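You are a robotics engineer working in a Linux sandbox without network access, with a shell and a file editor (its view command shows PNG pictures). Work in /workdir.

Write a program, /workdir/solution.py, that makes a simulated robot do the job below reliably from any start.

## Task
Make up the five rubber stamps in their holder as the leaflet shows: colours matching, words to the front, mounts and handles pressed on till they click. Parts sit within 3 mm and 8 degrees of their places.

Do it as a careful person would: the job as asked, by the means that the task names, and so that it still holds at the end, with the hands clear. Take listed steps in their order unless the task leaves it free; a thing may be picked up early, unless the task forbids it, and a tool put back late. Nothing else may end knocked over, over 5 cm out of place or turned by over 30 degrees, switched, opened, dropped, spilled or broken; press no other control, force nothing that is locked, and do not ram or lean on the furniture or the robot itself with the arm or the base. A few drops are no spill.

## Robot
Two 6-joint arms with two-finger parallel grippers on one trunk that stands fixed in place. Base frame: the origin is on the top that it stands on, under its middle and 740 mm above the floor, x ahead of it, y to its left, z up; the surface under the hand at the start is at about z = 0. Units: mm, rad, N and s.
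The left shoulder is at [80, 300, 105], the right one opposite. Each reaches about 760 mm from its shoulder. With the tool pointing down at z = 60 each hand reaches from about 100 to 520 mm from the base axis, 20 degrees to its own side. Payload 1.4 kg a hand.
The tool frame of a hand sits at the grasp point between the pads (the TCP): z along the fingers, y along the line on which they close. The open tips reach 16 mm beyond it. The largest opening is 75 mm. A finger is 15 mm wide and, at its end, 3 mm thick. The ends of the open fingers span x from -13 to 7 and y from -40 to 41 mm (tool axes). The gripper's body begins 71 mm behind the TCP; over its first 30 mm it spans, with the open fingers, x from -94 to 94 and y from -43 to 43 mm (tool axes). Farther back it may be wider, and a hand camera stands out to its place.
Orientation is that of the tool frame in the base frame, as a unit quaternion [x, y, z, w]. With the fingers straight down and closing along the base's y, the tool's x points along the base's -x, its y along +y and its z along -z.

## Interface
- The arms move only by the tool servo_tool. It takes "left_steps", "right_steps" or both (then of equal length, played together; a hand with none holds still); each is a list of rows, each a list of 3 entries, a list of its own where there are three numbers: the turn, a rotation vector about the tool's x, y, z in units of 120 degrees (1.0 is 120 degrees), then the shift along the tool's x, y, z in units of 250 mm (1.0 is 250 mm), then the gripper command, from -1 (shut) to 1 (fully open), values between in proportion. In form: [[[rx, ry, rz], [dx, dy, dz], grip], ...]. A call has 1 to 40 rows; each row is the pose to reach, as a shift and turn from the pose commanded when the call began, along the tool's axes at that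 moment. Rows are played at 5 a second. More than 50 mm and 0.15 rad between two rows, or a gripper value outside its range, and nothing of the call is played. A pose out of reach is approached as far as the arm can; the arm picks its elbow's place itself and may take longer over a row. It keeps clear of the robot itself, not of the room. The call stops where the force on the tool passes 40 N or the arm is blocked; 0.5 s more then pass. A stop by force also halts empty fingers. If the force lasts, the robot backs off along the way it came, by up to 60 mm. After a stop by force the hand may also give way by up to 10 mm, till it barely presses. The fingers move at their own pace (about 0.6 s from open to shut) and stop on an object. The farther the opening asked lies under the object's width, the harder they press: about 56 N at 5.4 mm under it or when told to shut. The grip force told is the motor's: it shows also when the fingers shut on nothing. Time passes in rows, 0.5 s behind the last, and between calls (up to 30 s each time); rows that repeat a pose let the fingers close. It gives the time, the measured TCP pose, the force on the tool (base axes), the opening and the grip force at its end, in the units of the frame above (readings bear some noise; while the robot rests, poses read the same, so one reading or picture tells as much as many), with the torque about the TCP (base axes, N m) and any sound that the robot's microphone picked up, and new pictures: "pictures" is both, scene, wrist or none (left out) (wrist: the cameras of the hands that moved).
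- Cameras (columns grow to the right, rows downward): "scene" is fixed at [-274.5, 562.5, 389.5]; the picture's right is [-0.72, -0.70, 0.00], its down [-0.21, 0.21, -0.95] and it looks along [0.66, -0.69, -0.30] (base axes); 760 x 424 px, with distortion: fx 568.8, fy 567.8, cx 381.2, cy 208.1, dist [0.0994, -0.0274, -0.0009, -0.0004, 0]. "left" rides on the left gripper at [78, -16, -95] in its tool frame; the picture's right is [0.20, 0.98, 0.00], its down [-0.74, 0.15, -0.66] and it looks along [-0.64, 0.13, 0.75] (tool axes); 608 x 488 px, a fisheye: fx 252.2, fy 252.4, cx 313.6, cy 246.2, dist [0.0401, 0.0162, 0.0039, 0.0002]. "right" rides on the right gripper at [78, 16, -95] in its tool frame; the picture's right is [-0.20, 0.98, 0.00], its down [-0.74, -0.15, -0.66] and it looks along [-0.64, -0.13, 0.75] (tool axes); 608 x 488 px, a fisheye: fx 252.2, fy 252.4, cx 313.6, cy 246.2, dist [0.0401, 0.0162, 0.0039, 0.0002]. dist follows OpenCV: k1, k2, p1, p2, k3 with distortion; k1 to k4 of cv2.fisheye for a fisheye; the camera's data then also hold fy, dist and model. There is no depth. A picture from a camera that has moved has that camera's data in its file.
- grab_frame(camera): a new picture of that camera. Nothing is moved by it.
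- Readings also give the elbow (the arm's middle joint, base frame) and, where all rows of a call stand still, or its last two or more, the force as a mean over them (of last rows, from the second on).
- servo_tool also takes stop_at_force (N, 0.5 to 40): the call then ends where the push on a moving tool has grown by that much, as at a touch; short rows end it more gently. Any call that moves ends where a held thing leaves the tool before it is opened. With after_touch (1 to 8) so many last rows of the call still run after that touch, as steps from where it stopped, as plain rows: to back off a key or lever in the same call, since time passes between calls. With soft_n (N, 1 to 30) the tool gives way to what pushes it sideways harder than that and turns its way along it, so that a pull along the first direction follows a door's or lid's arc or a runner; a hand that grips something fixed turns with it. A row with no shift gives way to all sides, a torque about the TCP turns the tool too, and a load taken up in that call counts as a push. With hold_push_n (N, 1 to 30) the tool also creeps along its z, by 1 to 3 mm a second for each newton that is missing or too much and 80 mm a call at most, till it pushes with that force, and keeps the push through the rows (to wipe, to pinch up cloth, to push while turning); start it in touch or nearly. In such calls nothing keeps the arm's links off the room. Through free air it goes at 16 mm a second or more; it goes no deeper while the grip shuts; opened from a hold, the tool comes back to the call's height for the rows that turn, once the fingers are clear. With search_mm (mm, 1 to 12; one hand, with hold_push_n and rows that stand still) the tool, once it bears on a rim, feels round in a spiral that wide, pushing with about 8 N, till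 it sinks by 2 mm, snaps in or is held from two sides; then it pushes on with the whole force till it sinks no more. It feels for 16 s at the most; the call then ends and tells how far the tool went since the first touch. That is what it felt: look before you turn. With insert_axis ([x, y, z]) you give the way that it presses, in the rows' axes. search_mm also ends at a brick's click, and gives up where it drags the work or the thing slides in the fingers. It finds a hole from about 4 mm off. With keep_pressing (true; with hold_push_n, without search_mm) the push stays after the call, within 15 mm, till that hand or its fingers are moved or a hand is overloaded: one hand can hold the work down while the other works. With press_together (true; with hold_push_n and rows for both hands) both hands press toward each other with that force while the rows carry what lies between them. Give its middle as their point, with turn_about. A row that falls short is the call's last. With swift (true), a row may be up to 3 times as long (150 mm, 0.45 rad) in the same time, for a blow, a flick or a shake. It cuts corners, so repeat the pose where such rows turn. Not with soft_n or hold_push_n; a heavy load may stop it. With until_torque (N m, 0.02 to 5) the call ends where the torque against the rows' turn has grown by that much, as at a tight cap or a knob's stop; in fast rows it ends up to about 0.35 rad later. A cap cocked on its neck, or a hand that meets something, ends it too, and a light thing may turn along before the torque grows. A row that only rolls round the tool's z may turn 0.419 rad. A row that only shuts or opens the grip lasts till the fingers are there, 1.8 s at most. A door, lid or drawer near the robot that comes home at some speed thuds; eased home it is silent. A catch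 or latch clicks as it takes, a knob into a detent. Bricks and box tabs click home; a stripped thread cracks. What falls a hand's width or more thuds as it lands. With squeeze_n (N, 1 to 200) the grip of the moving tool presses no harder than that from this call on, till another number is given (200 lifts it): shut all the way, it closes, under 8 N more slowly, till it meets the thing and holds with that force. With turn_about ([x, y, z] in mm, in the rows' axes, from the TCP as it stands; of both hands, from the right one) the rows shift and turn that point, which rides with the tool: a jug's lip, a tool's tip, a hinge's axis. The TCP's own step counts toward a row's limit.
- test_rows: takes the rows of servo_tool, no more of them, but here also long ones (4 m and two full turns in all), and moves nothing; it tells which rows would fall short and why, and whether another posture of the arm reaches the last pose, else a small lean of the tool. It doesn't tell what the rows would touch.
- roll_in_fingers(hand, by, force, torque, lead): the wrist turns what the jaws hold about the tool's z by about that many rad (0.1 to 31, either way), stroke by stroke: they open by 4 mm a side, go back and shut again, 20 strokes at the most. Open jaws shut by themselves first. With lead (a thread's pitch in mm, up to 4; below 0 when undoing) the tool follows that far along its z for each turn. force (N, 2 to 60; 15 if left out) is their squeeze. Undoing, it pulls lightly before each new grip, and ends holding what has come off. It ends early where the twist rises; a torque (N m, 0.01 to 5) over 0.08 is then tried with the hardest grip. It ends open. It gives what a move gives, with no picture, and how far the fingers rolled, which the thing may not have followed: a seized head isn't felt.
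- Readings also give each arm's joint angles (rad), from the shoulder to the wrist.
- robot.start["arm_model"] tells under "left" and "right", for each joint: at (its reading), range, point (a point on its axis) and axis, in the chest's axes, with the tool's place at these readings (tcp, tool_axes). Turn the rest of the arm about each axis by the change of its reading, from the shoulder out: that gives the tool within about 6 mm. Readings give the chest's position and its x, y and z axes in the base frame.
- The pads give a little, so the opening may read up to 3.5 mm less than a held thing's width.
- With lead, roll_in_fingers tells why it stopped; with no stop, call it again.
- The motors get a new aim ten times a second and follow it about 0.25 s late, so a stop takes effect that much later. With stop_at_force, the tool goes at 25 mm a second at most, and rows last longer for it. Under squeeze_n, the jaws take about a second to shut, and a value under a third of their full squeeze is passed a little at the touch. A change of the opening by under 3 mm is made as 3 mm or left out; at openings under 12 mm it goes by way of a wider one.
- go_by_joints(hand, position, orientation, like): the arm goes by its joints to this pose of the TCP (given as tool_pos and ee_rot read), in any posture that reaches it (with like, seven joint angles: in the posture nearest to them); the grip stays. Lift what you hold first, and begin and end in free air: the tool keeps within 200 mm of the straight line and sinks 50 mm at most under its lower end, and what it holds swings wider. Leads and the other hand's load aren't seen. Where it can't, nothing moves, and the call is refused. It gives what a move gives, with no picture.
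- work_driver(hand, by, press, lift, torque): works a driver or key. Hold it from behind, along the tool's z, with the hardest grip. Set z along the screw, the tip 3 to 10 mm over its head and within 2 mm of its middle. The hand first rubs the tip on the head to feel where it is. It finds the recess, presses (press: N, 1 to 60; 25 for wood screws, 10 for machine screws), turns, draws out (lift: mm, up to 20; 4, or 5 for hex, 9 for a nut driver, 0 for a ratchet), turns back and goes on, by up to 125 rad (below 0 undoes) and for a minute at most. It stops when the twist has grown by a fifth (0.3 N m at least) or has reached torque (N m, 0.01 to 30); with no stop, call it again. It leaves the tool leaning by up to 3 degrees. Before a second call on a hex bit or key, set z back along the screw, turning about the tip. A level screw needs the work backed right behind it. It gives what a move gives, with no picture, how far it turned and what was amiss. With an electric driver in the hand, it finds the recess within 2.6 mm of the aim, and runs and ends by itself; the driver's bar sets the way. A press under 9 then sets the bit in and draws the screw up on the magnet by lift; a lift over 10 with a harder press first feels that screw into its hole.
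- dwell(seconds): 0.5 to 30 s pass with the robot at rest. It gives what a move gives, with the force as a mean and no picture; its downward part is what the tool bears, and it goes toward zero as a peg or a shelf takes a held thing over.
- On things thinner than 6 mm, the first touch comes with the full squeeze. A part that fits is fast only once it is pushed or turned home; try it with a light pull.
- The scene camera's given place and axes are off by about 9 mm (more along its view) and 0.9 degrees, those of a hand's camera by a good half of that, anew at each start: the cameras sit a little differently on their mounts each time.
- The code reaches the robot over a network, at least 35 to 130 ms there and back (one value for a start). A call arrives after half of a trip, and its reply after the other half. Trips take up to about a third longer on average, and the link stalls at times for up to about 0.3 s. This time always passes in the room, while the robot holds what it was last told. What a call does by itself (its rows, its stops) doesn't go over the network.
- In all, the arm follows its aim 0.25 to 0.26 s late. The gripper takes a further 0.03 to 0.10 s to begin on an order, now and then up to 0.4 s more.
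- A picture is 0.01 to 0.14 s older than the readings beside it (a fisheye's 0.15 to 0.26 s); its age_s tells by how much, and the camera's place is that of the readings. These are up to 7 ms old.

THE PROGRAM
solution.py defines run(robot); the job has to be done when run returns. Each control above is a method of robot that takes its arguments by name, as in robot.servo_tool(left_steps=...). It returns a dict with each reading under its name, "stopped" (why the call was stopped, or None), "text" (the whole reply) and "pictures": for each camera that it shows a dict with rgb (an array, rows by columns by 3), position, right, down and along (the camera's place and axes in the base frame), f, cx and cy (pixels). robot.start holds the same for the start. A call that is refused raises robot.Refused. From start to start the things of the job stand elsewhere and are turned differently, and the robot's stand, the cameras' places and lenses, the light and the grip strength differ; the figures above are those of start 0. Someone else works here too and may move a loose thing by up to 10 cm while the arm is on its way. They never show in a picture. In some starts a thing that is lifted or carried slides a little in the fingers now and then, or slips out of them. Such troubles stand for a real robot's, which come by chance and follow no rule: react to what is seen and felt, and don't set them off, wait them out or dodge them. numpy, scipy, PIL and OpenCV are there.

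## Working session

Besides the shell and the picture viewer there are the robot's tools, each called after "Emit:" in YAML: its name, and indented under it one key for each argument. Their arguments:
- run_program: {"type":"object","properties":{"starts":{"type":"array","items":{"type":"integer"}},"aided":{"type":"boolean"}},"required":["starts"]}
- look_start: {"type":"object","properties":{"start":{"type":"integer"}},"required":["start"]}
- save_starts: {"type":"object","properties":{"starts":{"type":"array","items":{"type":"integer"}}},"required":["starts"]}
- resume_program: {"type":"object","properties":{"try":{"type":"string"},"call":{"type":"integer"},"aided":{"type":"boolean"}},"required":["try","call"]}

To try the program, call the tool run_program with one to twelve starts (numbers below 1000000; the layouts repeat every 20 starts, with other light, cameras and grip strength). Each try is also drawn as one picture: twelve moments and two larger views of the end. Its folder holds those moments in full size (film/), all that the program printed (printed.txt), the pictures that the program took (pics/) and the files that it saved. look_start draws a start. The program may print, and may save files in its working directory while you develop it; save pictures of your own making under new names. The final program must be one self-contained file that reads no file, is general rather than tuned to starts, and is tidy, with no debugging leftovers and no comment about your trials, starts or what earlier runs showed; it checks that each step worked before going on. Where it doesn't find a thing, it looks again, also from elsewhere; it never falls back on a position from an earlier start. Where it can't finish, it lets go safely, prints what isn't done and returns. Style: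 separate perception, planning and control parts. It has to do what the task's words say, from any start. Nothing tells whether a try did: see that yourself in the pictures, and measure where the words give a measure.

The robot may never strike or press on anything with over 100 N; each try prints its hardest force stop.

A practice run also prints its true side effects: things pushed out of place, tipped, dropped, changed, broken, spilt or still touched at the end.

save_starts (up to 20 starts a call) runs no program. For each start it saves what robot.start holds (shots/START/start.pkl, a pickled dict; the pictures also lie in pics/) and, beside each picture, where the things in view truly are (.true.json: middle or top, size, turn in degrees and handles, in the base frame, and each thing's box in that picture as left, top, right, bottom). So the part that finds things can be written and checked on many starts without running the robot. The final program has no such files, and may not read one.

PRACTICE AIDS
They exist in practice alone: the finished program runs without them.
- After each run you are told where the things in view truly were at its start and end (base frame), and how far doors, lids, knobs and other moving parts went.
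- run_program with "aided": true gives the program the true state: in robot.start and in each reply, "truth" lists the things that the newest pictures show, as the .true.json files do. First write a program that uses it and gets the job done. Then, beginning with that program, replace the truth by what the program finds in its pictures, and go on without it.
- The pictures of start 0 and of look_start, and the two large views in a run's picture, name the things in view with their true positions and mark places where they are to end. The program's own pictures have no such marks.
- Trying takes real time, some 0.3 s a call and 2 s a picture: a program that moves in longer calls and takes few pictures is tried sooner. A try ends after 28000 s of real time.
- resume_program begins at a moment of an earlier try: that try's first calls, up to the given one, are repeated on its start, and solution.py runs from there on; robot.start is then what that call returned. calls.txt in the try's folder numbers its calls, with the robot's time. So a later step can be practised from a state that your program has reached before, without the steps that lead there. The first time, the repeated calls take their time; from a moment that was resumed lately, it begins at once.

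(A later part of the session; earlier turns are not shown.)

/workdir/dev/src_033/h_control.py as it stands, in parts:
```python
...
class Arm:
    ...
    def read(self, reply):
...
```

Emit:
run_program:
  starts: [114,115,116,117,119,120,121,122]

```text
start 114: the program ran to its end; ended at 1454 s after 841 calls; force stops 0; side effects: none; picture: runs/033_start114/film.png
truly, at the start (base frame, mm): stamp holder middle [324.0, -185.0, 10.0], turned -89.0 degrees; blue stamp die middle [348.0, 87.0, 8.0], turned 28.0 degrees; red stamp die middle [399.0, 166.0, 8.0], turned -102.0 degrees; green stamp die middle [480.0, -308.0, 8.0], turned -65.0 degrees; yellow stamp die middle [254.0, 191.0, 8.0], turned -119.0 degrees; white stamp die middle [241.0, -217.0, 8.0], turned 15.0 degrees; received stamp mount middle [533.0, -472.0, 9.0], turned -114.0 degrees; blue stamp handle middle [407.0, -304.0, 35.0], turned -92.0 degrees; urgent stamp mount middle [422.0, -627.0, 9.0], turned -72.0 degrees; red stamp handle middle [461.0, -10.0, 11.0], turned 101.0 degrees; copy stamp mount middle [225.0, -471.0, 9.0], turned -114.0 degrees; green stamp handle middle [406.0, -366.0, 35.0], turned -92.0 degrees; paid stamp mount middle [369.0, -461.0, 9.0], turned -66.0 degrees; yellow stamp handle middle [411.0, -180.0, 35.0], turned -92.0 degrees; void stamp mount middle [440.0, -468.0, 9.0], turned -89.0 degrees; white stamp handle middle [409.0, -242.0, 35.0], turned -92.0 degrees
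truly, at the end (base frame, mm): stamp holder middle [324.0, -185.0, 10.0], turned -89.0 degrees; blue stamp die middle [322.0, -59.0, 24.0], turned -89.0 degrees; red stamp die middle [323.0, -132.0, 24.0], turned -89.0 degrees; green stamp die middle [324.0, -201.0, 24.0], turned -89.0 degrees; yellow stamp die middle [325.0, -265.0, 24.0], turned -89.0 degrees; white stamp die middle [326.0, -323.0, 24.0], turned -89.0 degrees; received stamp mount middle [322.0, -59.0, 35.0], turned -89.0 degrees; blue stamp handle middle [322.0, -59.0, 63.0], turned 136.0 degrees; urgent stamp mount middle [323.0, -132.0, 35.0], turned -89.0 degrees; red stamp handle middle [323.0, -132.0, 63.0], turned 133.0 degrees; copy stamp mount middle [324.0, -201.0, 35.0], turned -89.0 degrees; green stamp handle middle [324.0, -201.0, 63.0], turned -75.0 degrees; paid stamp mount middle [325.0, -265.0, 35.0], turned -89.0 degrees; yellow stamp handle middle [325.0, -265.0, 63.0], turned 107.0 degrees; void stamp mount middle [326.0, -323.0, 35.0], turned -88.0 degrees; white stamp handle middle [326.0, -323.0, 63.0], turned -74.0 degrees
red mount: it has moved
red handle: it does not click
All five stamps are made up.
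real 1098 calls 840 looks 134

start 115: the program ran to its end; ended at 1383 s after 872 calls; force stops 0; side effects: none; picture: runs/033_start115/film.png
truly, at the start (base frame, mm): stamp holder middle [330.0, -201.0, 10.0], turned -41.0 degrees; blue stamp die middle [192.0, 194.0, 8.0], turned 19.0 degrees; red stamp die middle [479.0, -92.0, 8.0], turned -41.0 degrees; green stamp die middle [101.0, 19.0, 8.0], turned 28.0 degrees; yellow stamp die middle [205.0, -240.0, 8.0], turned 148.0 degrees; white stamp die middle [129.0, 241.0, 8.0], turned -115.0 degrees; received stamp mount middle [621.0, -168.0, 9.0], turned -19.0 degrees; blue stamp handle middle [418.0, -123.0, 35.0], turned -41.0 degrees; urgent stamp mount middle [690.0, -279.0, 9.0], turned -60.0 degrees; red stamp handle middle [279.0, 0.0, 35.0], turned -41.0 degrees; copy stamp mount middle [473.0, -380.0, 9.0], turned 180.0 degrees; green stamp handle middle [465.0, -164.0, 35.0], turned -41.0 degrees; paid stamp mount middle [590.0, -299.0, 9.0], turned 86.0 degrees; yellow stamp handle middle [325.0, -41.0, 35.0], turned -41.0 degrees; void stamp mount middle [530.0, -437.0, 9.0], turned -78.0 degrees; white stamp handle middle [372.0, -82.0, 35.0], turned -41.0 degrees
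truly, at the end (base frame, mm): stamp holder middle [330.0, -201.0, 10.0], turned -41.0 degrees; blue stamp die middle [234.0, -117.0, 24.0], turned -41.0 degrees; red stamp die middle [291.0, -167.0, 24.0], turned -41.0 degrees; green stamp die middle [343.0, -211.0, 24.0], turned -41.0 degrees; yellow stamp die middle [390.0, -253.0, 24.0], turned -41.0 degrees; white stamp die middle [435.0, -292.0, 24.0], turned -41.0 degrees; received stamp mount middle [234.0, -117.0, 35.0], turned -41.0 degrees; blue stamp handle middle [234.0, -117.0, 63.0], turned -57.0 degrees; urgent stamp mount middle [291.0, -167.0, 35.0], turned -41.0 degrees; red stamp handle middle [291.0, -167.0, 63.0], turned -11.0 degrees; copy stamp mount middle [343.0, -211.0, 35.0], turned -42.0 degrees; green stamp handle middle [343.0, -211.0, 63.0], turned -57.0 degrees; paid stamp mount middle [390.0, -253.0, 35.0], turned -41.0 degrees; yellow stamp handle middle [390.0, -253.0, 63.0], turned -26.0 degrees; void stamp mount middle [435.0, -292.0, 35.0], turned -42.0 degrees; white stamp handle middle [435.0, -292.0, 63.0], turned -87.0 degrees
All five stamps are made up.
real 1038 calls 872 looks 130

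start 116: the program ran to its end; ended at 1303 s after 762 calls; force stops 0; side effects: none; picture: runs/033_start116/film.png
truly, at the start (base frame, mm): stamp holder middle [317.0, -217.0, 10.0], turned -40.0 degrees; blue stamp die middle [106.0, 66.0, 8.0], turned 35.0 degrees; red stamp die middle [335.0, -6.0, 8.0], turned -58.0 degrees; green stamp die middle [311.0, 201.0, 8.0], turned -91.0 degrees; yellow stamp die middle [213.0, -235.0, 8.0], turned 131.0 degrees; received stamp mount middle [587.0, -396.0, 9.0], turned -78.0 degrees; blue stamp handle middle [431.0, -194.0, 35.0], turned -45.0 degrees; urgent stamp mount middle [703.0, -310.0, 9.0], turned 130.0 degrees; red stamp handle middle [299.0, -63.0, 35.0], turned -45.0 degrees; copy stamp mount middle [450.0, -420.0, 9.0], turned -3.0 degrees; green stamp handle middle [474.0, -238.0, 35.0], turned -45.0 degrees; paid stamp mount middle [569.0, -280.0, 9.0], turned -115.0 degrees; yellow stamp handle middle [343.0, -107.0, 35.0], turned -45.0 degrees; void stamp mount middle [448.0, -513.0, 9.0], turned -152.0 degrees; white stamp handle middle [387.0, -151.0, 35.0], turned -45.0 degrees; handle block middle [387.0, -151.0, 8.0], turned -45.0 degrees
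truly, at the end (base frame, mm): stamp holder middle [317.0, -217.0, 10.0], turned -40.0 degrees; blue stamp die middle [219.0, -137.0, 24.0], turned -40.0 degrees; red stamp die middle [277.0, -184.0, 24.0], turned -40.0 degrees; green stamp die middle [330.0, -228.0, 24.0], turned -40.0 degrees; yellow stamp die middle [379.0, -268.0, 24.0], turned -40.0 degrees; white stamp die middle [423.0, -305.0, 24.0], turned -39.0 degrees; received stamp mount middle [219.0, -137.0, 35.0], turned -39.0 degrees; blue stamp handle middle [219.0, -137.0, 63.0], turned -39.0 degrees; urgent stamp mount middle [277.0, -184.0, 35.0], turned -40.0 degrees; red stamp handle middle [277.0, -184.0, 63.0], turned -159.0 degrees; copy stamp mount middle [330.0, -228.0, 35.0], turned -40.0 degrees; green stamp handle middle [330.0, -228.0, 63.0], turned 20.0 degrees; paid stamp mount middle [379.0, -268.0, 35.0], turned -39.0 degrees; yellow stamp handle middle [379.0, -268.0, 63.0], turned 36.0 degrees; void stamp mount middle [423.0, -305.0, 35.0], turned -40.0 degrees; white stamp handle middle [423.0, -305.0, 63.0], turned 20.0 degrees
All five stamps are made up.
real 1002 calls 762 looks 122

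start 117: the program ran to its end; ended at 1331 s after 794 calls; force stops 0; side effects: none; picture: runs/033_start117/film.png
truly, at the start (base frame, mm): stamp holder middle [325.0, -244.0, 10.0], turned -86.0 degrees; blue stamp die middle [214.0, -140.0, 8.0], turned 86.0 degrees; red stamp die middle [226.0, 34.0, 8.0], turned -172.0 degrees; green stamp die middle [536.0, 36.0, 8.0], turned 64.0 degrees; yellow stamp die middle [328.0, 158.0, 8.0], turned 163.0 degrees; white stamp die middle [483.0, -102.0, 8.0], turned 90.0 degrees; received stamp mount middle [459.0, -494.0, 9.0], turned 158.0 degrees; blue stamp handle middle [414.0, -331.0, 35.0], turned -92.0 degrees; urgent stamp mount middle [539.0, -491.0, 9.0], turned 35.0 degrees; red stamp handle middle [447.0, 10.0, 11.0], turned 23.0 degrees; copy stamp mount middle [242.0, -496.0, 9.0], turned -35.0 degrees; green stamp handle middle [412.0, -393.0, 35.0], turned -92.0 degrees; paid stamp mount middle [329.0, -532.0, 9.0], turned -99.0 degrees; yellow stamp handle middle [418.0, -207.0, 35.0], turned -92.0 degrees; void stamp mount middle [369.0, -620.0, 9.0], turned -122.0 degrees; white stamp handle middle [416.0, -269.0, 35.0], turned -92.0 degrees
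truly, at the end (base frame, mm): stamp holder middle [325.0, -244.0, 10.0], turned -86.0 degrees; blue stamp die middle [317.0, -118.0, 24.0], turned -86.0 degrees; red stamp die middle [323.0, -192.0, 24.0], turned -86.0 degrees; green stamp die middle [326.0, -261.0, 24.0], turned -86.0 degrees; yellow stamp die middle [330.0, -324.0, 24.0], turned -86.0 degrees; white stamp die middle [335.0, -382.0, 24.0], turned -86.0 degrees; received stamp mount middle [317.0, -118.0, 35.0], turned -87.0 degrees; blue stamp handle middle [317.0, -118.0, 63.0], turned -102.0 degrees; urgent stamp mount middle [323.0, -192.0, 35.0], turned -86.0 degrees; red stamp handle middle [323.0, -192.0, 63.0], turned 132.0 degrees; copy stamp mount middle [326.0, -261.0, 35.0], turned -87.0 degrees; green stamp handle middle [326.0, -261.0, 63.0], turned 123.0 degrees; paid stamp mount middle [330.0, -324.0, 35.0], turned -86.0 degrees; yellow stamp handle middle [330.0, -324.0, 63.0], turned 64.0 degrees; void stamp mount middle [335.0, -382.0, 35.0], turned -86.0 degrees; white stamp handle middle [335.0, -382.0, 63.0], turned 64.0 degrees
red mount: it has moved
All five stamps are made up.
real 1051 calls 794 looks 127

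start 119: the program ran to its end; ended at 1412 s after 831 calls; force stops 0; side effects: none; picture: runs/033_start119/film.png
truly, at the start (base frame, mm): stamp holder middle [211.0, -170.0, 10.0], turned 141.0 degrees; blue stamp die middle [158.0, 143.0, 8.0], turned 14.0 degrees; red stamp die middle [339.0, 3.0, 8.0], turned -56.0 degrees; green stamp die middle [428.0, -60.0, 8.0], turned -130.0 degrees; yellow stamp die middle [240.0, 166.0, 8.0], turned 30.0 degrees; white stamp die middle [88.0, 72.0, 8.0], turned -90.0 degrees; received stamp mount middle [608.0, -154.0, 9.0], turned -153.0 degrees; blue stamp handle middle [359.0, -115.0, 35.0], turned -40.0 degrees; urgent stamp mount middle [601.0, -314.0, 9.0], turned -27.0 degrees; red stamp handle middle [216.0, 4.0, 35.0], turned -40.0 degrees; copy stamp mount middle [366.0, -343.0, 9.0], turned 86.0 degrees; green stamp handle middle [523.0, -118.0, 11.0], turned 24.0 degrees; paid stamp mount middle [507.0, -240.0, 9.0], turned -33.0 degrees; yellow stamp handle middle [264.0, -36.0, 35.0], turned -40.0 degrees; void stamp mount middle [513.0, -355.0, 9.0], turned 179.0 degrees; white stamp handle middle [311.0, -75.0, 35.0], turned -40.0 degrees
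truly, at the end (base frame, mm): stamp holder middle [211.0, -170.0, 10.0], turned 141.0 degrees; blue stamp die middle [310.0, -249.0, 24.0], turned 141.0 degrees; yellow stamp die middle [149.0, -119.0, 24.0], turned 141.0 degrees; white stamp die middle [104.0, -82.0, 24.0], turned 141.0 degrees; received stamp mount middle [310.0, -249.0, 35.0], turned 141.0 degrees; blue stamp handle middle [310.0, -249.0, 63.0], turned -69.0 degrees; urgent stamp mount middle [251.0, -202.0, 35.0], turned 141.0 degrees; red stamp handle middle [251.0, -202.0, 63.0], turned -99.0 degrees; copy stamp mount middle [198.0, -159.0, 35.0], turned 141.0 degrees; green stamp handle middle [198.0, -159.0, 63.0], turned -93.0 degrees; paid stamp mount middle [149.0, -119.0, 35.0], turned 141.0 degrees; yellow stamp handle middle [149.0, -119.0, 63.0], turned -68.0 degrees; void stamp mount middle [104.0, -82.0, 35.0], turned 142.0 degrees; white stamp handle middle [104.0, -82.0, 63.0], turned 22.0 degrees; leaflet middle [503.0, 107.0, 133.0], turned -45.0 degrees; handle block middle [311.0, -76.0, 8.0], turned -40.0 degrees
All five stamps are made up.
real 1107 calls 831 looks 129

start 120: the program ran to its end; ended at 1211 s after 737 calls; force stops 0; side effects: none; picture: runs/033_start120/film.png
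truly, at the start (base frame, mm): stamp holder middle [271.0, -198.0, 10.0], turned -79.0 degrees; blue stamp die middle [309.0, 81.0, 8.0], turned -158.0 degrees; red stamp die middle [294.0, 266.0, 8.0], turned -77.0 degrees; green stamp die middle [417.0, 156.0, 8.0], turned 70.0 degrees; yellow stamp die middle [530.0, 87.0, 8.0], turned 134.0 degrees; white stamp die middle [166.0, 36.0, 8.0], turned 140.0 degrees; received stamp mount middle [480.0, -498.0, 9.0], turned -151.0 degrees; blue stamp handle middle [434.0, -303.0, 35.0], turned -98.0 degrees; urgent stamp mount middle [452.0, -612.0, 9.0], turned -113.0 degrees; red stamp handle middle [458.0, -19.0, 11.0], turned 113.0 degrees; copy stamp mount middle [334.0, -483.0, 9.0], turned 118.0 degrees; green stamp handle middle [425.0, -364.0, 35.0], turned -98.0 degrees; paid stamp mount middle [396.0, -439.0, 9.0], turned -102.0 degrees; yellow stamp handle middle [450.0, -180.0, 35.0], turned -98.0 degrees; void stamp mount middle [216.0, -471.0, 9.0], turned -68.0 degrees; white stamp handle middle [442.0, -241.0, 35.0], turned -98.0 degrees
truly, at the end (base frame, mm): stamp holder middle [271.0, -198.0, 10.0], turned -79.0 degrees; blue stamp die middle [247.0, -74.0, 24.0], turned -79.0 degrees; red stamp die middle [262.0, -147.0, 24.0], turned -79.0 degrees; green stamp die middle [275.0, -214.0, 24.0], turned -79.0 degrees; yellow stamp die middle [287.0, -277.0, 24.0], turned -79.0 degrees; white stamp die middle [298.0, -334.0, 24.0], turned -79.0 degrees; received stamp mount middle [247.0, -74.0, 35.0], turned -80.0 degrees; blue stamp handle middle [247.0, -74.0, 63.0], turned -50.0 degrees; urgent stamp mount middle [262.0, -147.0, 35.0], turned -79.0 degrees; red stamp handle middle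 [262.0, -147.0, 63.0], turned 171.0 degrees; copy stamp mount middle [275.0, -214.0, 35.0], turned -79.0 degrees; green stamp handle middle [275.0, -214.0, 63.0], turned -34.0 degrees; paid stamp mount middle [287.0, -277.0, 35.0], turned -79.0 degrees; yellow stamp handle middle [287.0, -277.0, 63.0], turned -94.0 degrees; void stamp mount middle [298.0, -334.0, 35.0], turned -79.0 degrees; white stamp handle middle [298.0, -334.0, 63.0], turned -154.0 degrees
All five stamps are made up.
real 993 calls 737 looks 122

start 121: the program ran to its end; ended at 1319 s after 780 calls; force stops 0; side effects: none; picture: runs/033_start121/film.png
truly, at the start (base frame, mm): stamp holder middle [278.0, -125.0, 10.0], turned -44.0 degrees; blue stamp die middle [71.0, 161.0, 8.0], turned 164.0 degrees; red stamp die middle [153.0, -158.0, 8.0], turned 45.0 degrees; green stamp die middle [360.0, 64.0, 8.0], turned 122.0 degrees; yellow stamp die middle [185.0, 75.0, 8.0], turned 139.0 degrees; white stamp die middle [291.0, 213.0, 8.0], turned 5.0 degrees; received stamp mount middle [587.0, -197.0, 9.0], turned -53.0 degrees; blue stamp handle middle [406.0, -77.0, 35.0], turned -46.0 degrees; urgent stamp mount middle [657.0, -321.0, 9.0], turned -63.0 degrees; red stamp handle middle [277.0, 57.0, 35.0], turned -46.0 degrees; copy stamp mount middle [479.0, -391.0, 9.0], turned -16.0 degrees; green stamp handle middle [449.0, -121.0, 35.0], turned -46.0 degrees; paid stamp mount middle [475.0, -253.0, 9.0], turned -111.0 degrees; yellow stamp handle middle [320.0, 12.0, 35.0], turned -46.0 degrees; void stamp mount middle [532.0, -500.0, 9.0], turned -29.0 degrees; white stamp handle middle [363.0, -32.0, 35.0], turned -46.0 degrees
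truly, at the end (base frame, mm): stamp holder middle [278.0, -125.0, 10.0], turned -44.0 degrees; blue stamp die middle [186.0, -36.0, 24.0], turned -44.0 degrees; red stamp die middle [239.0, -88.0, 24.0], turned -44.0 degrees; green stamp die middle [290.0, -136.0, 24.0], turned -44.0 degrees; yellow stamp die middle [335.0, -179.0, 24.0], turned -44.0 degrees; white stamp die middle [376.0, -220.0, 24.0], turned -44.0 degrees; received stamp mount middle [186.0, -36.0, 35.0], turned -45.0 degrees; blue stamp handle middle [186.0, -36.0, 63.0], turned 165.0 degrees; urgent stamp mount middle [239.0, -88.0, 35.0], turned -44.0 degrees; red stamp handle middle [239.0, -88.0, 63.0], turned -44.0 degrees; copy stamp mount middle [290.0, -136.0, 35.0], turned -44.0 degrees; green stamp handle middle [290.0, -136.0, 63.0], turned -73.0 degrees; paid stamp mount middle [335.0, -179.0, 35.0], turned -44.0 degrees; yellow stamp handle middle [335.0, -179.0, 63.0], turned -89.0 degrees; void stamp mount middle [376.0, -220.0, 35.0], turned -44.0 degrees; white stamp handle middle [376.0, -220.0, 63.0], turned 91.0 degrees
All five stamps are made up.
real 990 calls 780 looks 125

start 122: the program ran to its end; ended at 1181 s after 742 calls; force stops 0; side effects: none; picture: runs/033_start122/film.png
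truly, at the start (base frame, mm): stamp holder middle [304.0, -193.0, 10.0], turned -39.0 degrees; blue stamp die middle [225.0, 124.0, 8.0], turned -110.0 degrees; red stamp die middle [136.0, 116.0, 8.0], turned 122.0 degrees; green stamp die middle [228.0, 17.0, 8.0], turned 54.0 degrees; yellow stamp die middle [251.0, 239.0, 8.0], turned -32.0 degrees; white stamp die middle [365.0, 38.0, 8.0], turned -87.0 degrees; received stamp mount middle [581.0, -193.0, 9.0], turned -45.0 degrees; blue stamp handle middle [414.0, -145.0, 35.0], turned -50.0 degrees; urgent stamp mount middle [595.0, -303.0, 9.0], turned 46.0 degrees; red stamp handle middle [294.0, -3.0, 35.0], turned -50.0 degrees; copy stamp mount middle [413.0, -413.0, 9.0], turned -62.0 degrees; green stamp handle middle [454.0, -193.0, 35.0], turned -50.0 degrees; paid stamp mount middle [538.0, -268.0, 9.0], turned -55.0 degrees; yellow stamp handle middle [334.0, -51.0, 35.0], turned -50.0 degrees; void stamp mount middle [543.0, -448.0, 9.0], turned -46.0 degrees; white stamp handle middle [374.0, -98.0, 35.0], turned -50.0 degrees
truly, at the end (base frame, mm): stamp holder middle [304.0, -193.0, 10.0], turned -39.0 degrees; blue stamp die middle [206.0, -112.0, 24.0], turned -39.0 degrees; red stamp die middle [264.0, -159.0, 24.0], turned -39.0 degrees; green stamp die middle [317.0, -202.0, 24.0], turned -39.0 degrees; yellow stamp die middle [367.0, -242.0, 24.0], turned -39.0 degrees; white stamp die middle [411.0, -280.0, 24.0], turned -39.0 degrees; received stamp mount middle [206.0, -112.0, 35.0], turned -40.0 degrees; blue stamp handle middle [206.0, -112.0, 63.0], turned -175.0 degrees; urgent stamp mount middle [264.0, -159.0, 35.0], turned -39.0 degrees; red stamp handle middle [264.0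, -159.0, 63.0], turned 141.0 degrees; copy stamp mount middle [317.0, -202.0, 35.0], turned -40.0 degrees; green stamp handle middle [317.0, -202.0, 63.0], turned -55.0 degrees; paid stamp mount middle [367.0, -242.0, 35.0], turned -39.0 degrees; yellow stamp handle middle [367.0, -242.0, 63.0], turned -129.0 degrees; void stamp mount middle [411.0, -280.0, 35.0], turned -39.0 degrees; white stamp handle middle [411.0, -280.0, 63.0], turned -53.0 degrees
All five stamps are made up.
real 936 calls 742 looks 117
```

```bash
cd /workdir; grep -B26 -A3 "SETBACK red handle" runs/033_start114/log.txt | cut -c1-150 | sed -e 's/ H:.*//'; for s in 114 117; do echo "### $s"; grep -B9 -A8 "SETBACK red mount" runs/033_start$s/log.txt | cut -c1-170; done
```

```text
      636 [ 0.2  0.7  8.9  0.  -0.8  0.1] F [-1.8  0.5  4.9] 
  look 103 r check_hold<check_hold hr:17/18
    before [-0.   0.  14.  -0.1 -0.1  0. ] after [ 1.1 -0.2 13.7 -0.2  0.4 -0. ] inhand [0.8 0.5 0.1 0.2 0.9 0. ] w 25.1
      641 [ 1.  -0.6  9.   0.  -0.6  0. ] F [-1.2  0.3  3.6] 
      642 [ 0.1  1.3  8.8  0.2 -0.7 -0.1] F [-0.3  0.5  1.9] 
      643 [-0.8  0.2  8.6  0.2 -0.3  0.1] F [-2.3 -0.1  3.6] 
      644 [-0.4 -1.3  8.6  0.1 -0.4 -0.1] F [-0.6  0.6  3.6] 
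      645 [ 0.4  0.1  7.9  0.1 -0.6  0.1] F [-1.2  0.6  2.8] 
      646 [ 1.   0.8  8.   0.1 -0.3  0.1] F [-0.4  0.5  3. ] 
      647 [-0.4 -0.2  7.4  0.  -0.6  0.1] F [-0.1  0.   3.9] 
      648 [-1.4  0.9  6.9  0.1 -0.4 -0.1] F [-1.4  0.   2.6] 
      649 [ 0.3  1.6  5.9  0.3 -1.2  0.2] F [-1.4 -1.2  3.5] 
      650 [ 3.3  1.8  4.7  0.5 -2.4  0.1] F [ 0.2 -0.5  4.9] 
  look 104 r has_entered
    entered False
  look 105 r check_hold<check_hold hr:15/19
    before [-0.3  0.5 12.4  0.1  0.1 -0.1] after [ 0.7  0.3 12.6  0.1  0.5 -0.1] inhand [1.2 0.6 0.5 0.2 1.4 0. ] w 25.1
      657 [-0.6 -0.1  3.5  0.   0.4  0. ] F [-0.5  0.   1.7] 
      658 [-0.5  0.  -0.4  0.1  0.4  0. ] F [1.  0.6 1.1] 
  look 106 r has_entered
    entered True
  seated [ 0.  -0.1 -0.4  0.2  0.4  0. ]
      661 [ -6.9  -3.9 -13.2  -0.8   3.1  -0.2] F [ 0.2 -0.8 14. ] 
      662 [ -7.7  -2.9 -14.4  -0.7   3.3  -0.3] F [ 1.1 -1.3 19.7] 
      663 [ -8.7  -2.3 -15.5  -0.5   3.5  -0.3] F [ 1.6 -1.5 22.1] 
      664 [ -9.2  -4.3 -18.6  -0.9   3.8  -0.3] F [ 1.7 -1.2 24.8] 
  !! SETBACK red handle it does not click
  look 107 r check_hold<check_hold hr:11/19
    before [ -92.   -80.1    6.5  100.8   26.  -118.1] after [ -92.5  -85.4    5.8  100.4   26.8 -117.5] inhand [1.1 0.7 0.3 0.3 1.6 0. ] w 25.1
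      673 [ -80.5  -76.4  -25.6  100.2   26.9 -117.5] F [-1.3 -0.5  4.2] 
### 114
  let_go blue die [318.8 -68.5  26.2] clicks 1
  look 60 r finish_part H:141/179 mb:79/83 R:85/98 L:16/20 dr:35/42 dg:34/36 dy:45/47 dw:33/37 hr:38/43 hw:50/51
  check True [-0.   0.3  0.1 -0.  -0.  -0.6]
== red mount call 360 t 0 real 751
  look 61 r view<look_closely mr:67/78
  located red mount [ 416.5 -638.4    9. ] tilt 0 head -73 False [162, 165, 159, 162]
  look 62 r pick mr:71/78 R:28/29 L:24/25 my:63/87 mw:51/70 hg:29/30
  grip right [ 413. -640.   23.] lean 14 w 50.0 hold [ 0.  -2.7 22.7] room 0.43
  look 63 r grip mr:0/78 R:18/19 L:23/25 my:55/67 mw:53/68
  !! SETBACK red mount it has moved
== red mount call 376 t 667 real 761
  look 64 r view<look_closely mr:66/78
  located red mount [ 350.4 -630.2    9. ] tilt 0 head -85 False [162, 165, 159, 162]
  look 65 r pick mr:65/66 R:30/31 L:13/13 my:65/91 mw:50/64 hg:26/26
  grip right [ 351. -629.   21.] lean 0 w 50.0 hold [ 0.  -0.  21.4] room 0.39
  down 2.0>2.0 1.6>1.6 -0.8>-0.9
  look 66 r grip mr:78/78 R:26/27 L:12/12 my:66/91 mw:56/64 hg:12/12
  gripped 48.9 inhand [ 0.3  0.7  1.8  0.2 -0.1  0. ]
### 117
  let_go blue die [ 319.9 -121.3   27. ] clicks 1
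  look 61 r finish_part H:138/166 mb:67/70 R:83/89 L:11/20 dr:30/46 dg:43/48 dy:38/40 dw:29/29 hb:54/54 hw:33/37
  check True [ 0.   0.2  0.1 -0.2 -0.1 -0.7]
== red mount call 372 t 0 real 759
  look 62 r view<look_closely mr:73/98 L:12/12
  located red mount [ 544.4 -492.5    8.9] tilt 0 head 35 False [223, 223, 221, 222]
  look 63 r pick mr:68/78 R:41/47 L:32/37 hg:17/23
  grip right [ 542. -496.   23.] lean 22 w 32.0 hold [-4.1 -0.  22.9] room 0.45
  look 64 r grip mr:18/78 R:39/43 L:29/29
  !! SETBACK red mount it has moved
== red mount call 389 t 668 real 771
  look 65 r view<look_closely mr:76/98 L:12/12 mw:13/16
  located red mount [ 561.1 -566.3    9. ] tilt 0 head 28 False [223, 223, 221, 222]
  look 66 r pick mr:60/74 mw:50/60
  grip right [ 559. -562.   23.] lean 30 w 50.0 hold [-0.   5.5 22.8] room 0.48
  down 4.8>4.9 1.3>1.3 0.8>0.6
  look 67 r grip mr:55/74 mw:51/59
  gripped 48.8 inhand [-0.1 -0.4  0.2 -0.1  0.   0. ]
```

View /workdir/runs/033_start114/film.png

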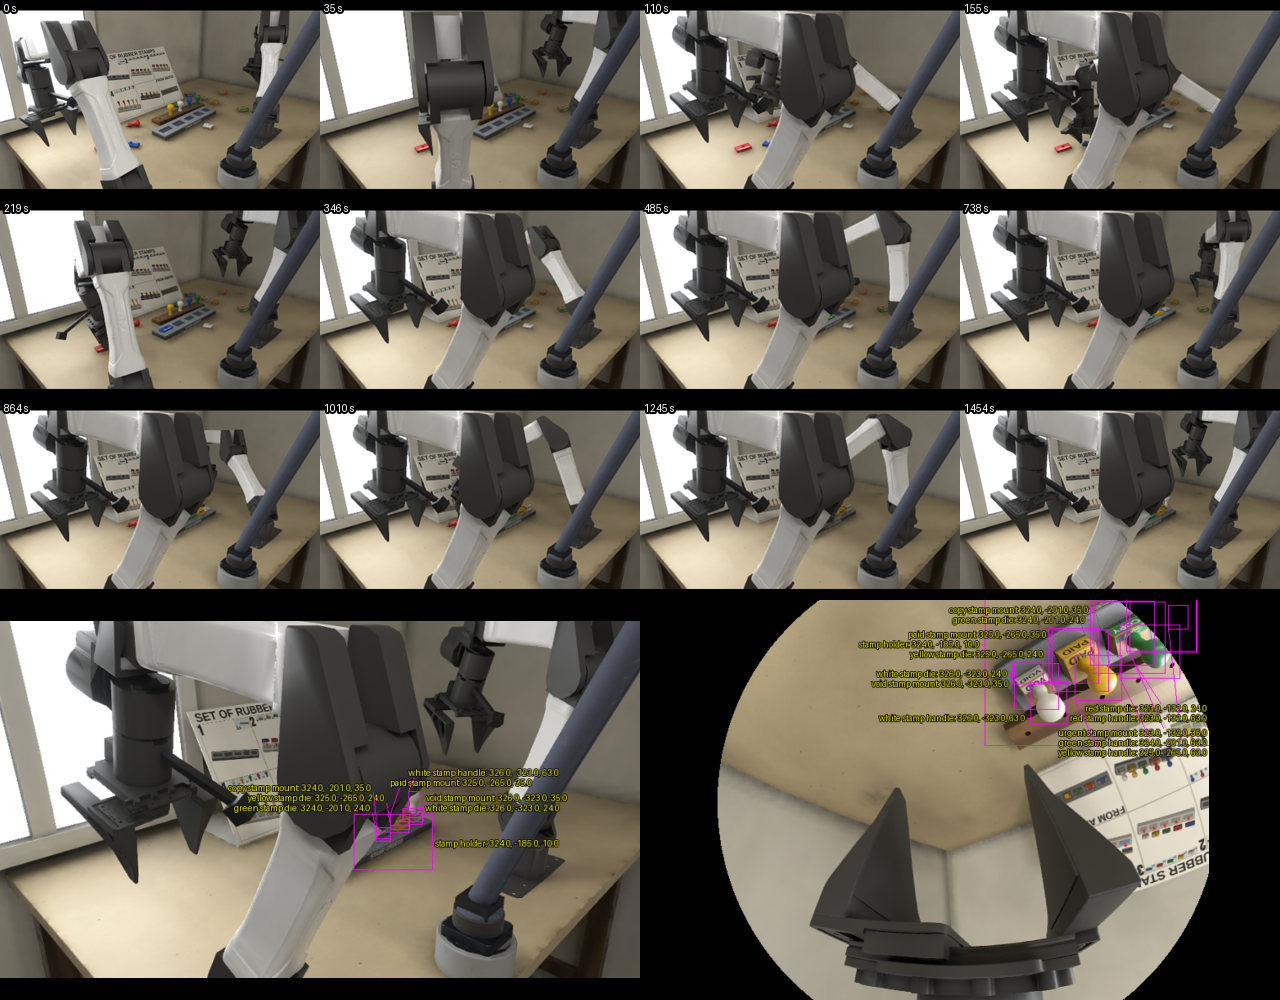

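```bash
cd /workdir/dev && grep -B48 "SETBACK red handle" ../runs/033_start114/log.txt | head -23 | cut -c1-150 | sed -e 's/ H:.*//'; OMP_NUM_THREADS=1 python zoom.py 033_start114 101 103 104 105 106 107 && python -c "
import cv2;i=cv2.imread('/workdir/pics/m.png');cv2.imwrite('/workdir/pics/m.png',cv2.resize(i,None,fx=.7,fy=.7,interpolation=cv2.INTER_AREA))"
```

```text
  check True [-0.  -0.   0.   0.2 -0.5 45. ]
== red handle call 596 t 0 real 906
  look 98 r pick hr:29/41 L:13/17
  grip right [447. -38.  22.] lean 37 w 26.6 hold [-7.8 -0.  51.5] room 1.26
  down 3.2>3.2 0.4>0.4
  look 99 r grip hr:29/37
  gripped 25.1 inhand [ 0.3  0.   0.   0.  -0.   0. ]
  look 100 r check_hold<check_hold hr:15/18
    before [-18.5  -1.7  37.5  -0.3   0.1  -0.1] after [-16.9  -2.   37.2  -0.2   0.1  -0.1] inhand [ 0.4  0.2  0.2  0.1 -0.1  0. ] w 25.1
  look 101 r check_hold<check_hold hr:17/18
    before [ 0.7  0.2 15.1 -0.1 -0.2 -0. ] after [ 1.5 -0.2 14.8 -0.2 -0.2  0.1] inhand [ 0.4  0.2  0.1  0.1 -0.1  0. ] w 25.1
      623 [ 1.9  0.8  9.7  0.2 -1.1  0.2] F [-0.8 -0.5  3.2] 
      624 [ 1.6 -1.   9.4  0.  -1.3  0.3] F [-0.9 -0.3  3.4] 
      625 [ 0.8 -0.6  9.5 -0.1 -1.  -0.2] F [-0.8  0.3  3.9] 
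      626 [-0.4  0.5  9.4  0.2 -0.9  0.2] F [-0.8  0.3  3. ] 
  look 102 r check_hold<check_hold hr:15/16
    before [-1.3 -0.7 11.1 -0.1  0.7 -0.2] after [-1.  -0.3 11.   0.   1.3 -0.2] inhand [0.4 0.4 0.  0.3 0.4 0. ] w 25.1
      631 [ 1.8 -0.2  9.2  0.2 -1.1 -0.2] F [-1.   0.1  3.8] 
      632 [ 0.7 -0.7  9.3  0.  -0.7  0. ] F [-0.6  0.1  3.9] 
      633 [ 0.2 -0.   9.1  0.1 -1.   0.1] F [-1.4 -0.9  3.1] 
      634 [-0.4  0.4  9.1  0.3 -0.8  0.1] F [-1.5  0.   4.4] 
      635 [-0.8  0.   9.1  0.3 -0.9  0.1] F [-1.1  0.8  3.8] 
      636 [ 0.2  0.7  8.9  0.  -0.8  0.1] F [-1.8  0.5  4.9] 
```

View /workdir/pics/m.png

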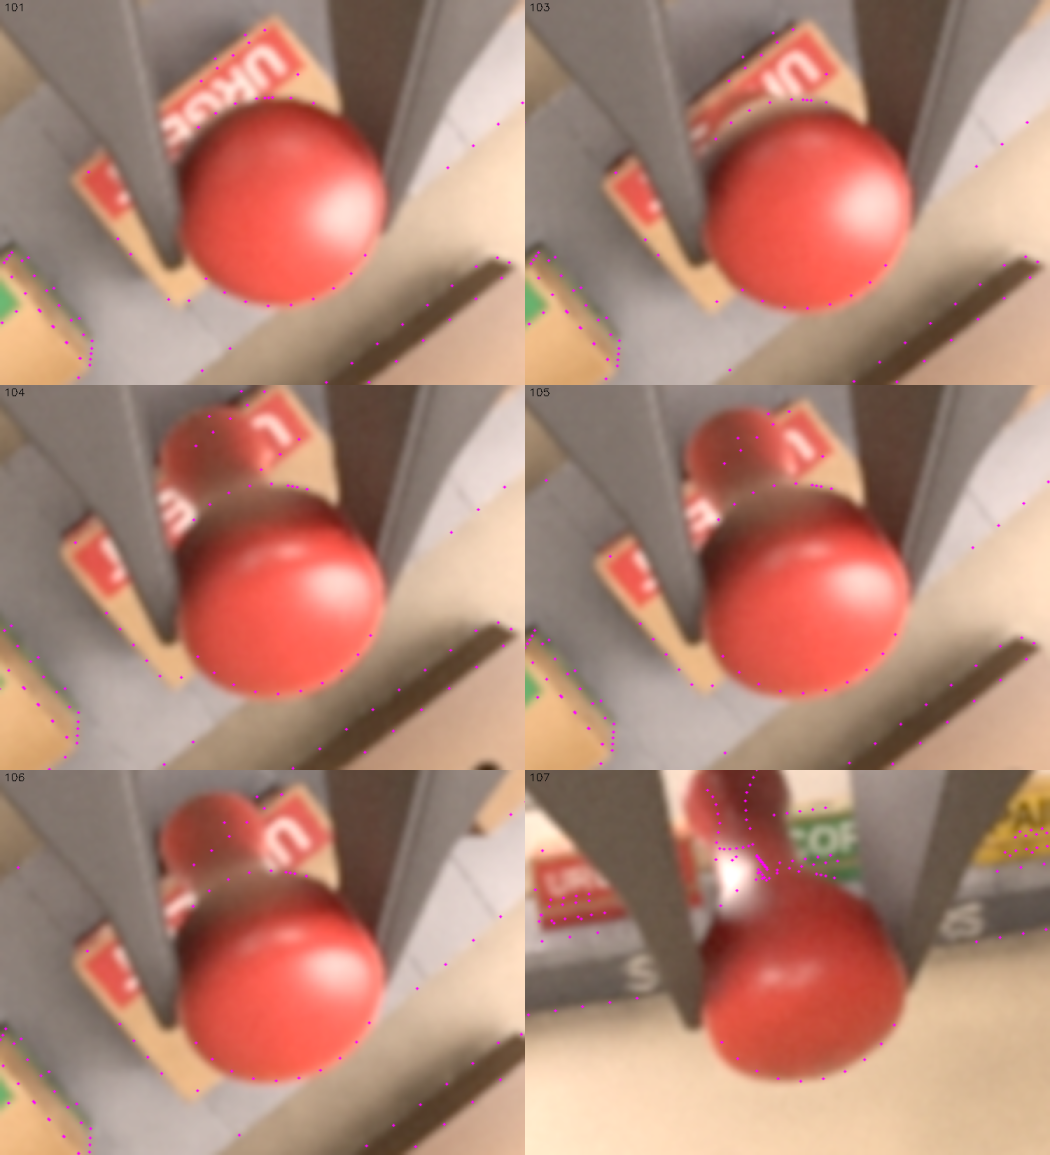

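```bash
cd /workdir && cat > dev/tside.py <<'E'
import re,glob
for f in sorted(glob.glob('/workdir/runs/0[23]*/log.txt')):
    run=f.split('/')[3]
    if int(run[:3])<23: continue
    blocks=re.split(r'\n(?=== )',open(f).read())
    for b in blocks:
        if 'handle' not in b.split('\n')[0]: continue
        m=re.search(r'grip (\w+) .* lean (\d+) w [\d.]+ hold \[([^\]]*)\]',b)
        if not m: continue
        hold=[float(x) for x in m[3].split()]
        if abs(hold[0])<6 and abs(hold[1])<6: continue
        t=re.findall(r'\n\s+\d+ \[([^\]]*)\] F',b.split('seated')[0])
        zs=[float(x.split()[2]) for x in t]
        sb=re.findall(r'SETBACK \w+ \w+ (.*)',b)
        e=re.findall(r'check_hold h\w:(\d+/\d+)',b)
        print(run,b.split()[1],m[1][0],m[2],'n',len(zs),zs[:1],zs[-1:],e[:1],'snap' if 'snap' in b else '',sb)
E
python dev/tside.py; grep -n "def press" -A26 src/h_control.py; grep -n "class HandleShape" -A62 src/b_shapes.py
```

```text
024_start54 red r 7 n 0 [] [] ['21/24']  []
024_start54 red l 44 n 6 [7.6] [0.3] ['13/13'] snap []
024_start57 red r 37 n 2 [3.2] [0.7] ['15/15'] snap []
026_start65 white r 0 n 0 [] [] ['31/38']  []
026_start65 white r 30 n 2 [4.7] [1.2] ['14/15'] snap []
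026_start67 green r 44 n 2 [3.0] [1.1] ['12/12'] snap []
026_start71 white r 10 n 0 [] [] []  ['the fingers did not get round it']
026_start71 white r 10 n 0 [] [] []  ['the fingers did not get round it']
026_start71 white r 10 n 0 [] [] []  ['the fingers did not get round it']
026_start71 white r 10 n 0 [] [] []  ['the fingers did not get round it']
026_start71 white r 10 n 0 [] [] []  ['the fingers did not get round it']
026_start71 white r 10 n 0 [] [] []  ['the fingers did not get round it']
026_start71 white r 10 n 0 [] [] []  ['the fingers did not get round it']
027_start84 green r 44 n 2 [2.6] [1.5] ['12/14'] snap []
027_start86 red l 0 n 0 [] [] ['32/40']  []
027_start86 red l 37 n 29 [6.3] [-27.4] ['14/14']  ['it does not go in']
027_start86 red l 38 n 6 [10.2] [1.8] ['14/14'] snap []
027_start87 green r 44 n 0 [] [] []  ['the fingers did not get round it']
027_start87 green r 44 n 0 [] [] []  ['the fingers did not get round it']
027_start87 green r 44 n 0 [] [] []  ['the fingers did not get round it']
027_start87 green r 44 n 0 [] [] []  ['the fingers did not get round it']
027_start87 yellow r 44 n 0 [] [] []  ['the arm does not get there']
027_start87 yellow r 0 n 0 [] [] ['30/35']  []
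027_start87 yellow r 37 n 6 [9.2] [0.9] ['34/42'] snap []
027_start87 green r 44 n 0 [] [] []  ['the fingers did not get round it']
027_start87 green r 44 n 0 [] [] []  ['the fingers did not get round it']
027_start87 green r 44 n 0 [] [] []  ['the fingers did not get round it']
027_start87 green r 44 n 0 [] [] []  ['the fingers did not get round it']
027_start87 green r 44 n 0 [] [] []  ['the fingers did not get round it']
027_start87 green r 44 n 0 [] [] []  ['the fingers did not get round it']
027_start87 green r 44 n 0 [] [] []  ['the fingers did not get round it']
027_start87 green r 44 n 0 [] [] []  ['the fingers did not get round it']
027_start87 green r 44 n 0 [] [] []  ['the fingers did not get round it']
027_start87 green r 44 n 0 [] [] []  ['the fingers did not get round it']
027_start87 green r 44 n 0 [] [] []  ['the fingers did not get round it']
027_start87 green r 44 n 0 [] [] []  ['the fingers did not get round it']
027_start89 green r 9 n 0 [] [] ['27/29']  []
027_start89 green r 30 n 16 [9.7] [-26.8] ['32/39']  ['it does not go in']
027_start89 green r 37 n 2 [3.4] [1.4] ['12/14'] snap []
027_start93 red l 14 n 0 [] [] ['29/29']  []
027_start93 red r 44 n 3 [8.7] [0.3] ['12/13'] snap []
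029_start107 green r 44 n 2 [4.7] [1.6] ['11/13'] snap []
029_start80 red r 44 n 2 [3.2] [1.4] ['12/12'] snap []
029_start94 red r 37 n 2 [2.6] [1.6] ['15/15'] snap []
029_start97 red r 44 n 2 [4.2] [0.9] ['15/15'] snap []
029_start99 green r 44 n 2 [4.2] [2.2] ['11/14'] snap []
032_start124 green r 44 n 2 [3.1] [1.6] ['16/16'] snap []
032_start126 yellow r 44 n 2 [3.2] [1.7] ['13/13'] snap []
033_start114 red r 37 n 22 [9.7] [-0.4] ['15/18']  ['it does not click']
033_start114 red r 44 n 2 [2.7] [1.2] ['13/13'] snap []
033_start117 red r 44 n 2 [3.2] [0.7] ['13/14'] snap []
033_start119 green r 44 n 3 [8.0] [0.8] ['11/15'] snap []
033_start120 red r 44 n 2 [3.6] [0.9] ['13/14'] snap []
135:    def press(self, point):
136-        """Push straight down at a point, harder and harder until something clicks, then ease off.
137-
138-        The joints are springs: each is aimed beyond its place by as much as its share of the load asks.
139-        """
140-        rest, force = inverse(self.side, self.aim), 0
141-        give = give_under_load(self.world.true_frames(self.side, self.joints), point)
142-        for harder in PRESS_FORCES:
143-            forces, force = np.r_[np.arange(force + 4, harder, 4), harder, harder, harder], harder
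144-            if self.play(forward(self.side, rest + give * forces[:, None]), bearing_on=True):
145-                return
146-            if self.clicks:
147-                break
148-        self.play(forward(self.side, rest + give * np.c_[[2 * force / 3, force / 3, 0, -1, -1]]), bearing_on=True)
149-
150-    def rest(self):
151-        for _ in range(6):
152-            before = self.reading
153-            self.read(self.robot.dwell(seconds=0.5))
154-            if norm(self.reading[:3, 3] - before[:3, 3]) < 0.28:
155-                return
156-
157-    def snapshot(self):
158-        """A picture from the wrist, once the arm has come to rest."""
159-        self.rest()
160-        return self.robot.grab_frame(camera=self.side)['pictures'][self.side]
161-
119:class HandleShape(Shape):
120-    """The turned handle, from the tip of its peg along z."""
121-
122-    def __init__(self, colour):
123-        super().__init__(3.5)
124-        self.add_box((24, 24, 24), (0, 0, 46))
125-        self.add_box((14, 14, 24), (0, 0, 22))
126-        self.add_box((6, 6, 10), (0, 0, 5))
127-        rings = []
128-        for k, ((z0, r0), (z1, r1)) in enumerate(zip(HANDLE_PROFILE, HANDLE_PROFILE[1:])):
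129-            length = np.hypot(z1 - z0, r1 - r0)
130-            count = max(1, round(length / self.spacing))
131-            rings += [(z0 + (z1 - z0) * s, r0 + (r1 - r0) * s, (r0 - r1) / length, (z1 - z0) / length, length / count, k)
132-                      for s in (np.arange(count) + 0.5) / count]
133-        self.rings = np.array(rings)
134-        for z, radius, normal_z, normal_r, width, _ in rings:
135-            for angle in np.arange(0, 360, 36) * DEG + z:
136-                out = np.array([np.cos(angle), np.sin(angle), 0])
137-                self.patches.append(np.r_[out * radius + Z * z, (out * normal_r + Z * normal_z) * width * radius * 36 * DEG,
138-                                          MATERIALS.index(colour if z >= HANDLE_PEG - 0.1 else 'wood')])
139-        self.finish()
140-
141-    @staticmethod
142-    def in_sight(eye, points):
143-        way = points[:, None] + unit(eye - points)[:, None] * np.arange(1.5, 50, 2.5)[:, None]
144-        radius = np.interp(way[..., 2], *HANDLE_PROFILE.T, left=0, right=0)
145-        return (norm(way[..., :2], axis=-1) > radius - 0.15).all(1)
146-
147-    def outline(self, eye):
148-        """The silhouette: it runs along the flanks and round the corners of the profile."""
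149-        distance, bearing = norm(eye[:2]) + 1e-6, np.arctan2(eye[1], eye[0])
150-        found = []
151-        for z, radius, normal_z, normal_r, width, line in self.rings:
152-            cosine = (radius + normal_z / (normal_r + 1e-9) * (z - eye[2])) / distance
153-            for angle in bearing + np.arccos(cosine) * np.array([-1, 1]) if abs(cosine) < 1 else ():
154-                out = np.array([np.cos(angle), np.sin(angle), 0])
155-                found.append(np.r_[out * radius + Z * z, (Z * normal_r - out * normal_z) * width / 2,
156-                                   -(out * normal_r + Z * normal_z) * 3, line])
157-        steps = np.diff(HANDLE_PROFILE, axis=0)
158-        slopes = np.arctan2(-steps[:, 1], steps[:, 0])
159-        for k, ((z, radius), below, above) in enumerate(zip(HANDLE_PROFILE, np.r_[-np.pi / 2, slopes], slopes)):
160-            angles = bearing + np.linspace(0, 2 * np.pi, int(radius) * 2 + 2, endpoint=False)
161-            out = np.c_[np.cos(angles), np.sin(angles), 0 * angles]
162-            points = out * radius + Z * z
163-            sight = unit(eye - points)
164-            facing = [(sight * (out * np.cos(s) + Z * np.sin(s))).sum(1) > 0 for s in (below, above)]
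165-            along = np.cross(Z, out)
166-            inward = unit(np.cross(along, sight))
167-            inward *= -np.sign(inward @ Z * np.sin((below + above) / 2)
168-                               + (inward * out).sum(1) * np.cos((below + above) / 2))[:, None]
169-            found += list(np.c_[points, along * 1.2, inward * 3, 0 * angles + k][(facing[0] != facing[1]) & (above > below)])
170-        found = np.reshape(found, (-1, 10))
171-        found = found[self.in_sight(eye, found[:, :3]) & ((found[:, 2] > HANDLE_PEG - 0.1) | (abs(unit(eye)[2]) < 0.6))]
172-        return Edges(found[:, :3], found[:, 3:6], found[:, 6:9], found[:, 9])
173-
174-    def surface(self, eye):
175-        patches = super().surface(eye)
176-        return select(patches, self.in_sight(eye, patches.point))
177-
178-
179-def select(record, keep):
180-    return type(record)(*(field[keep] for field in record))
181-
```

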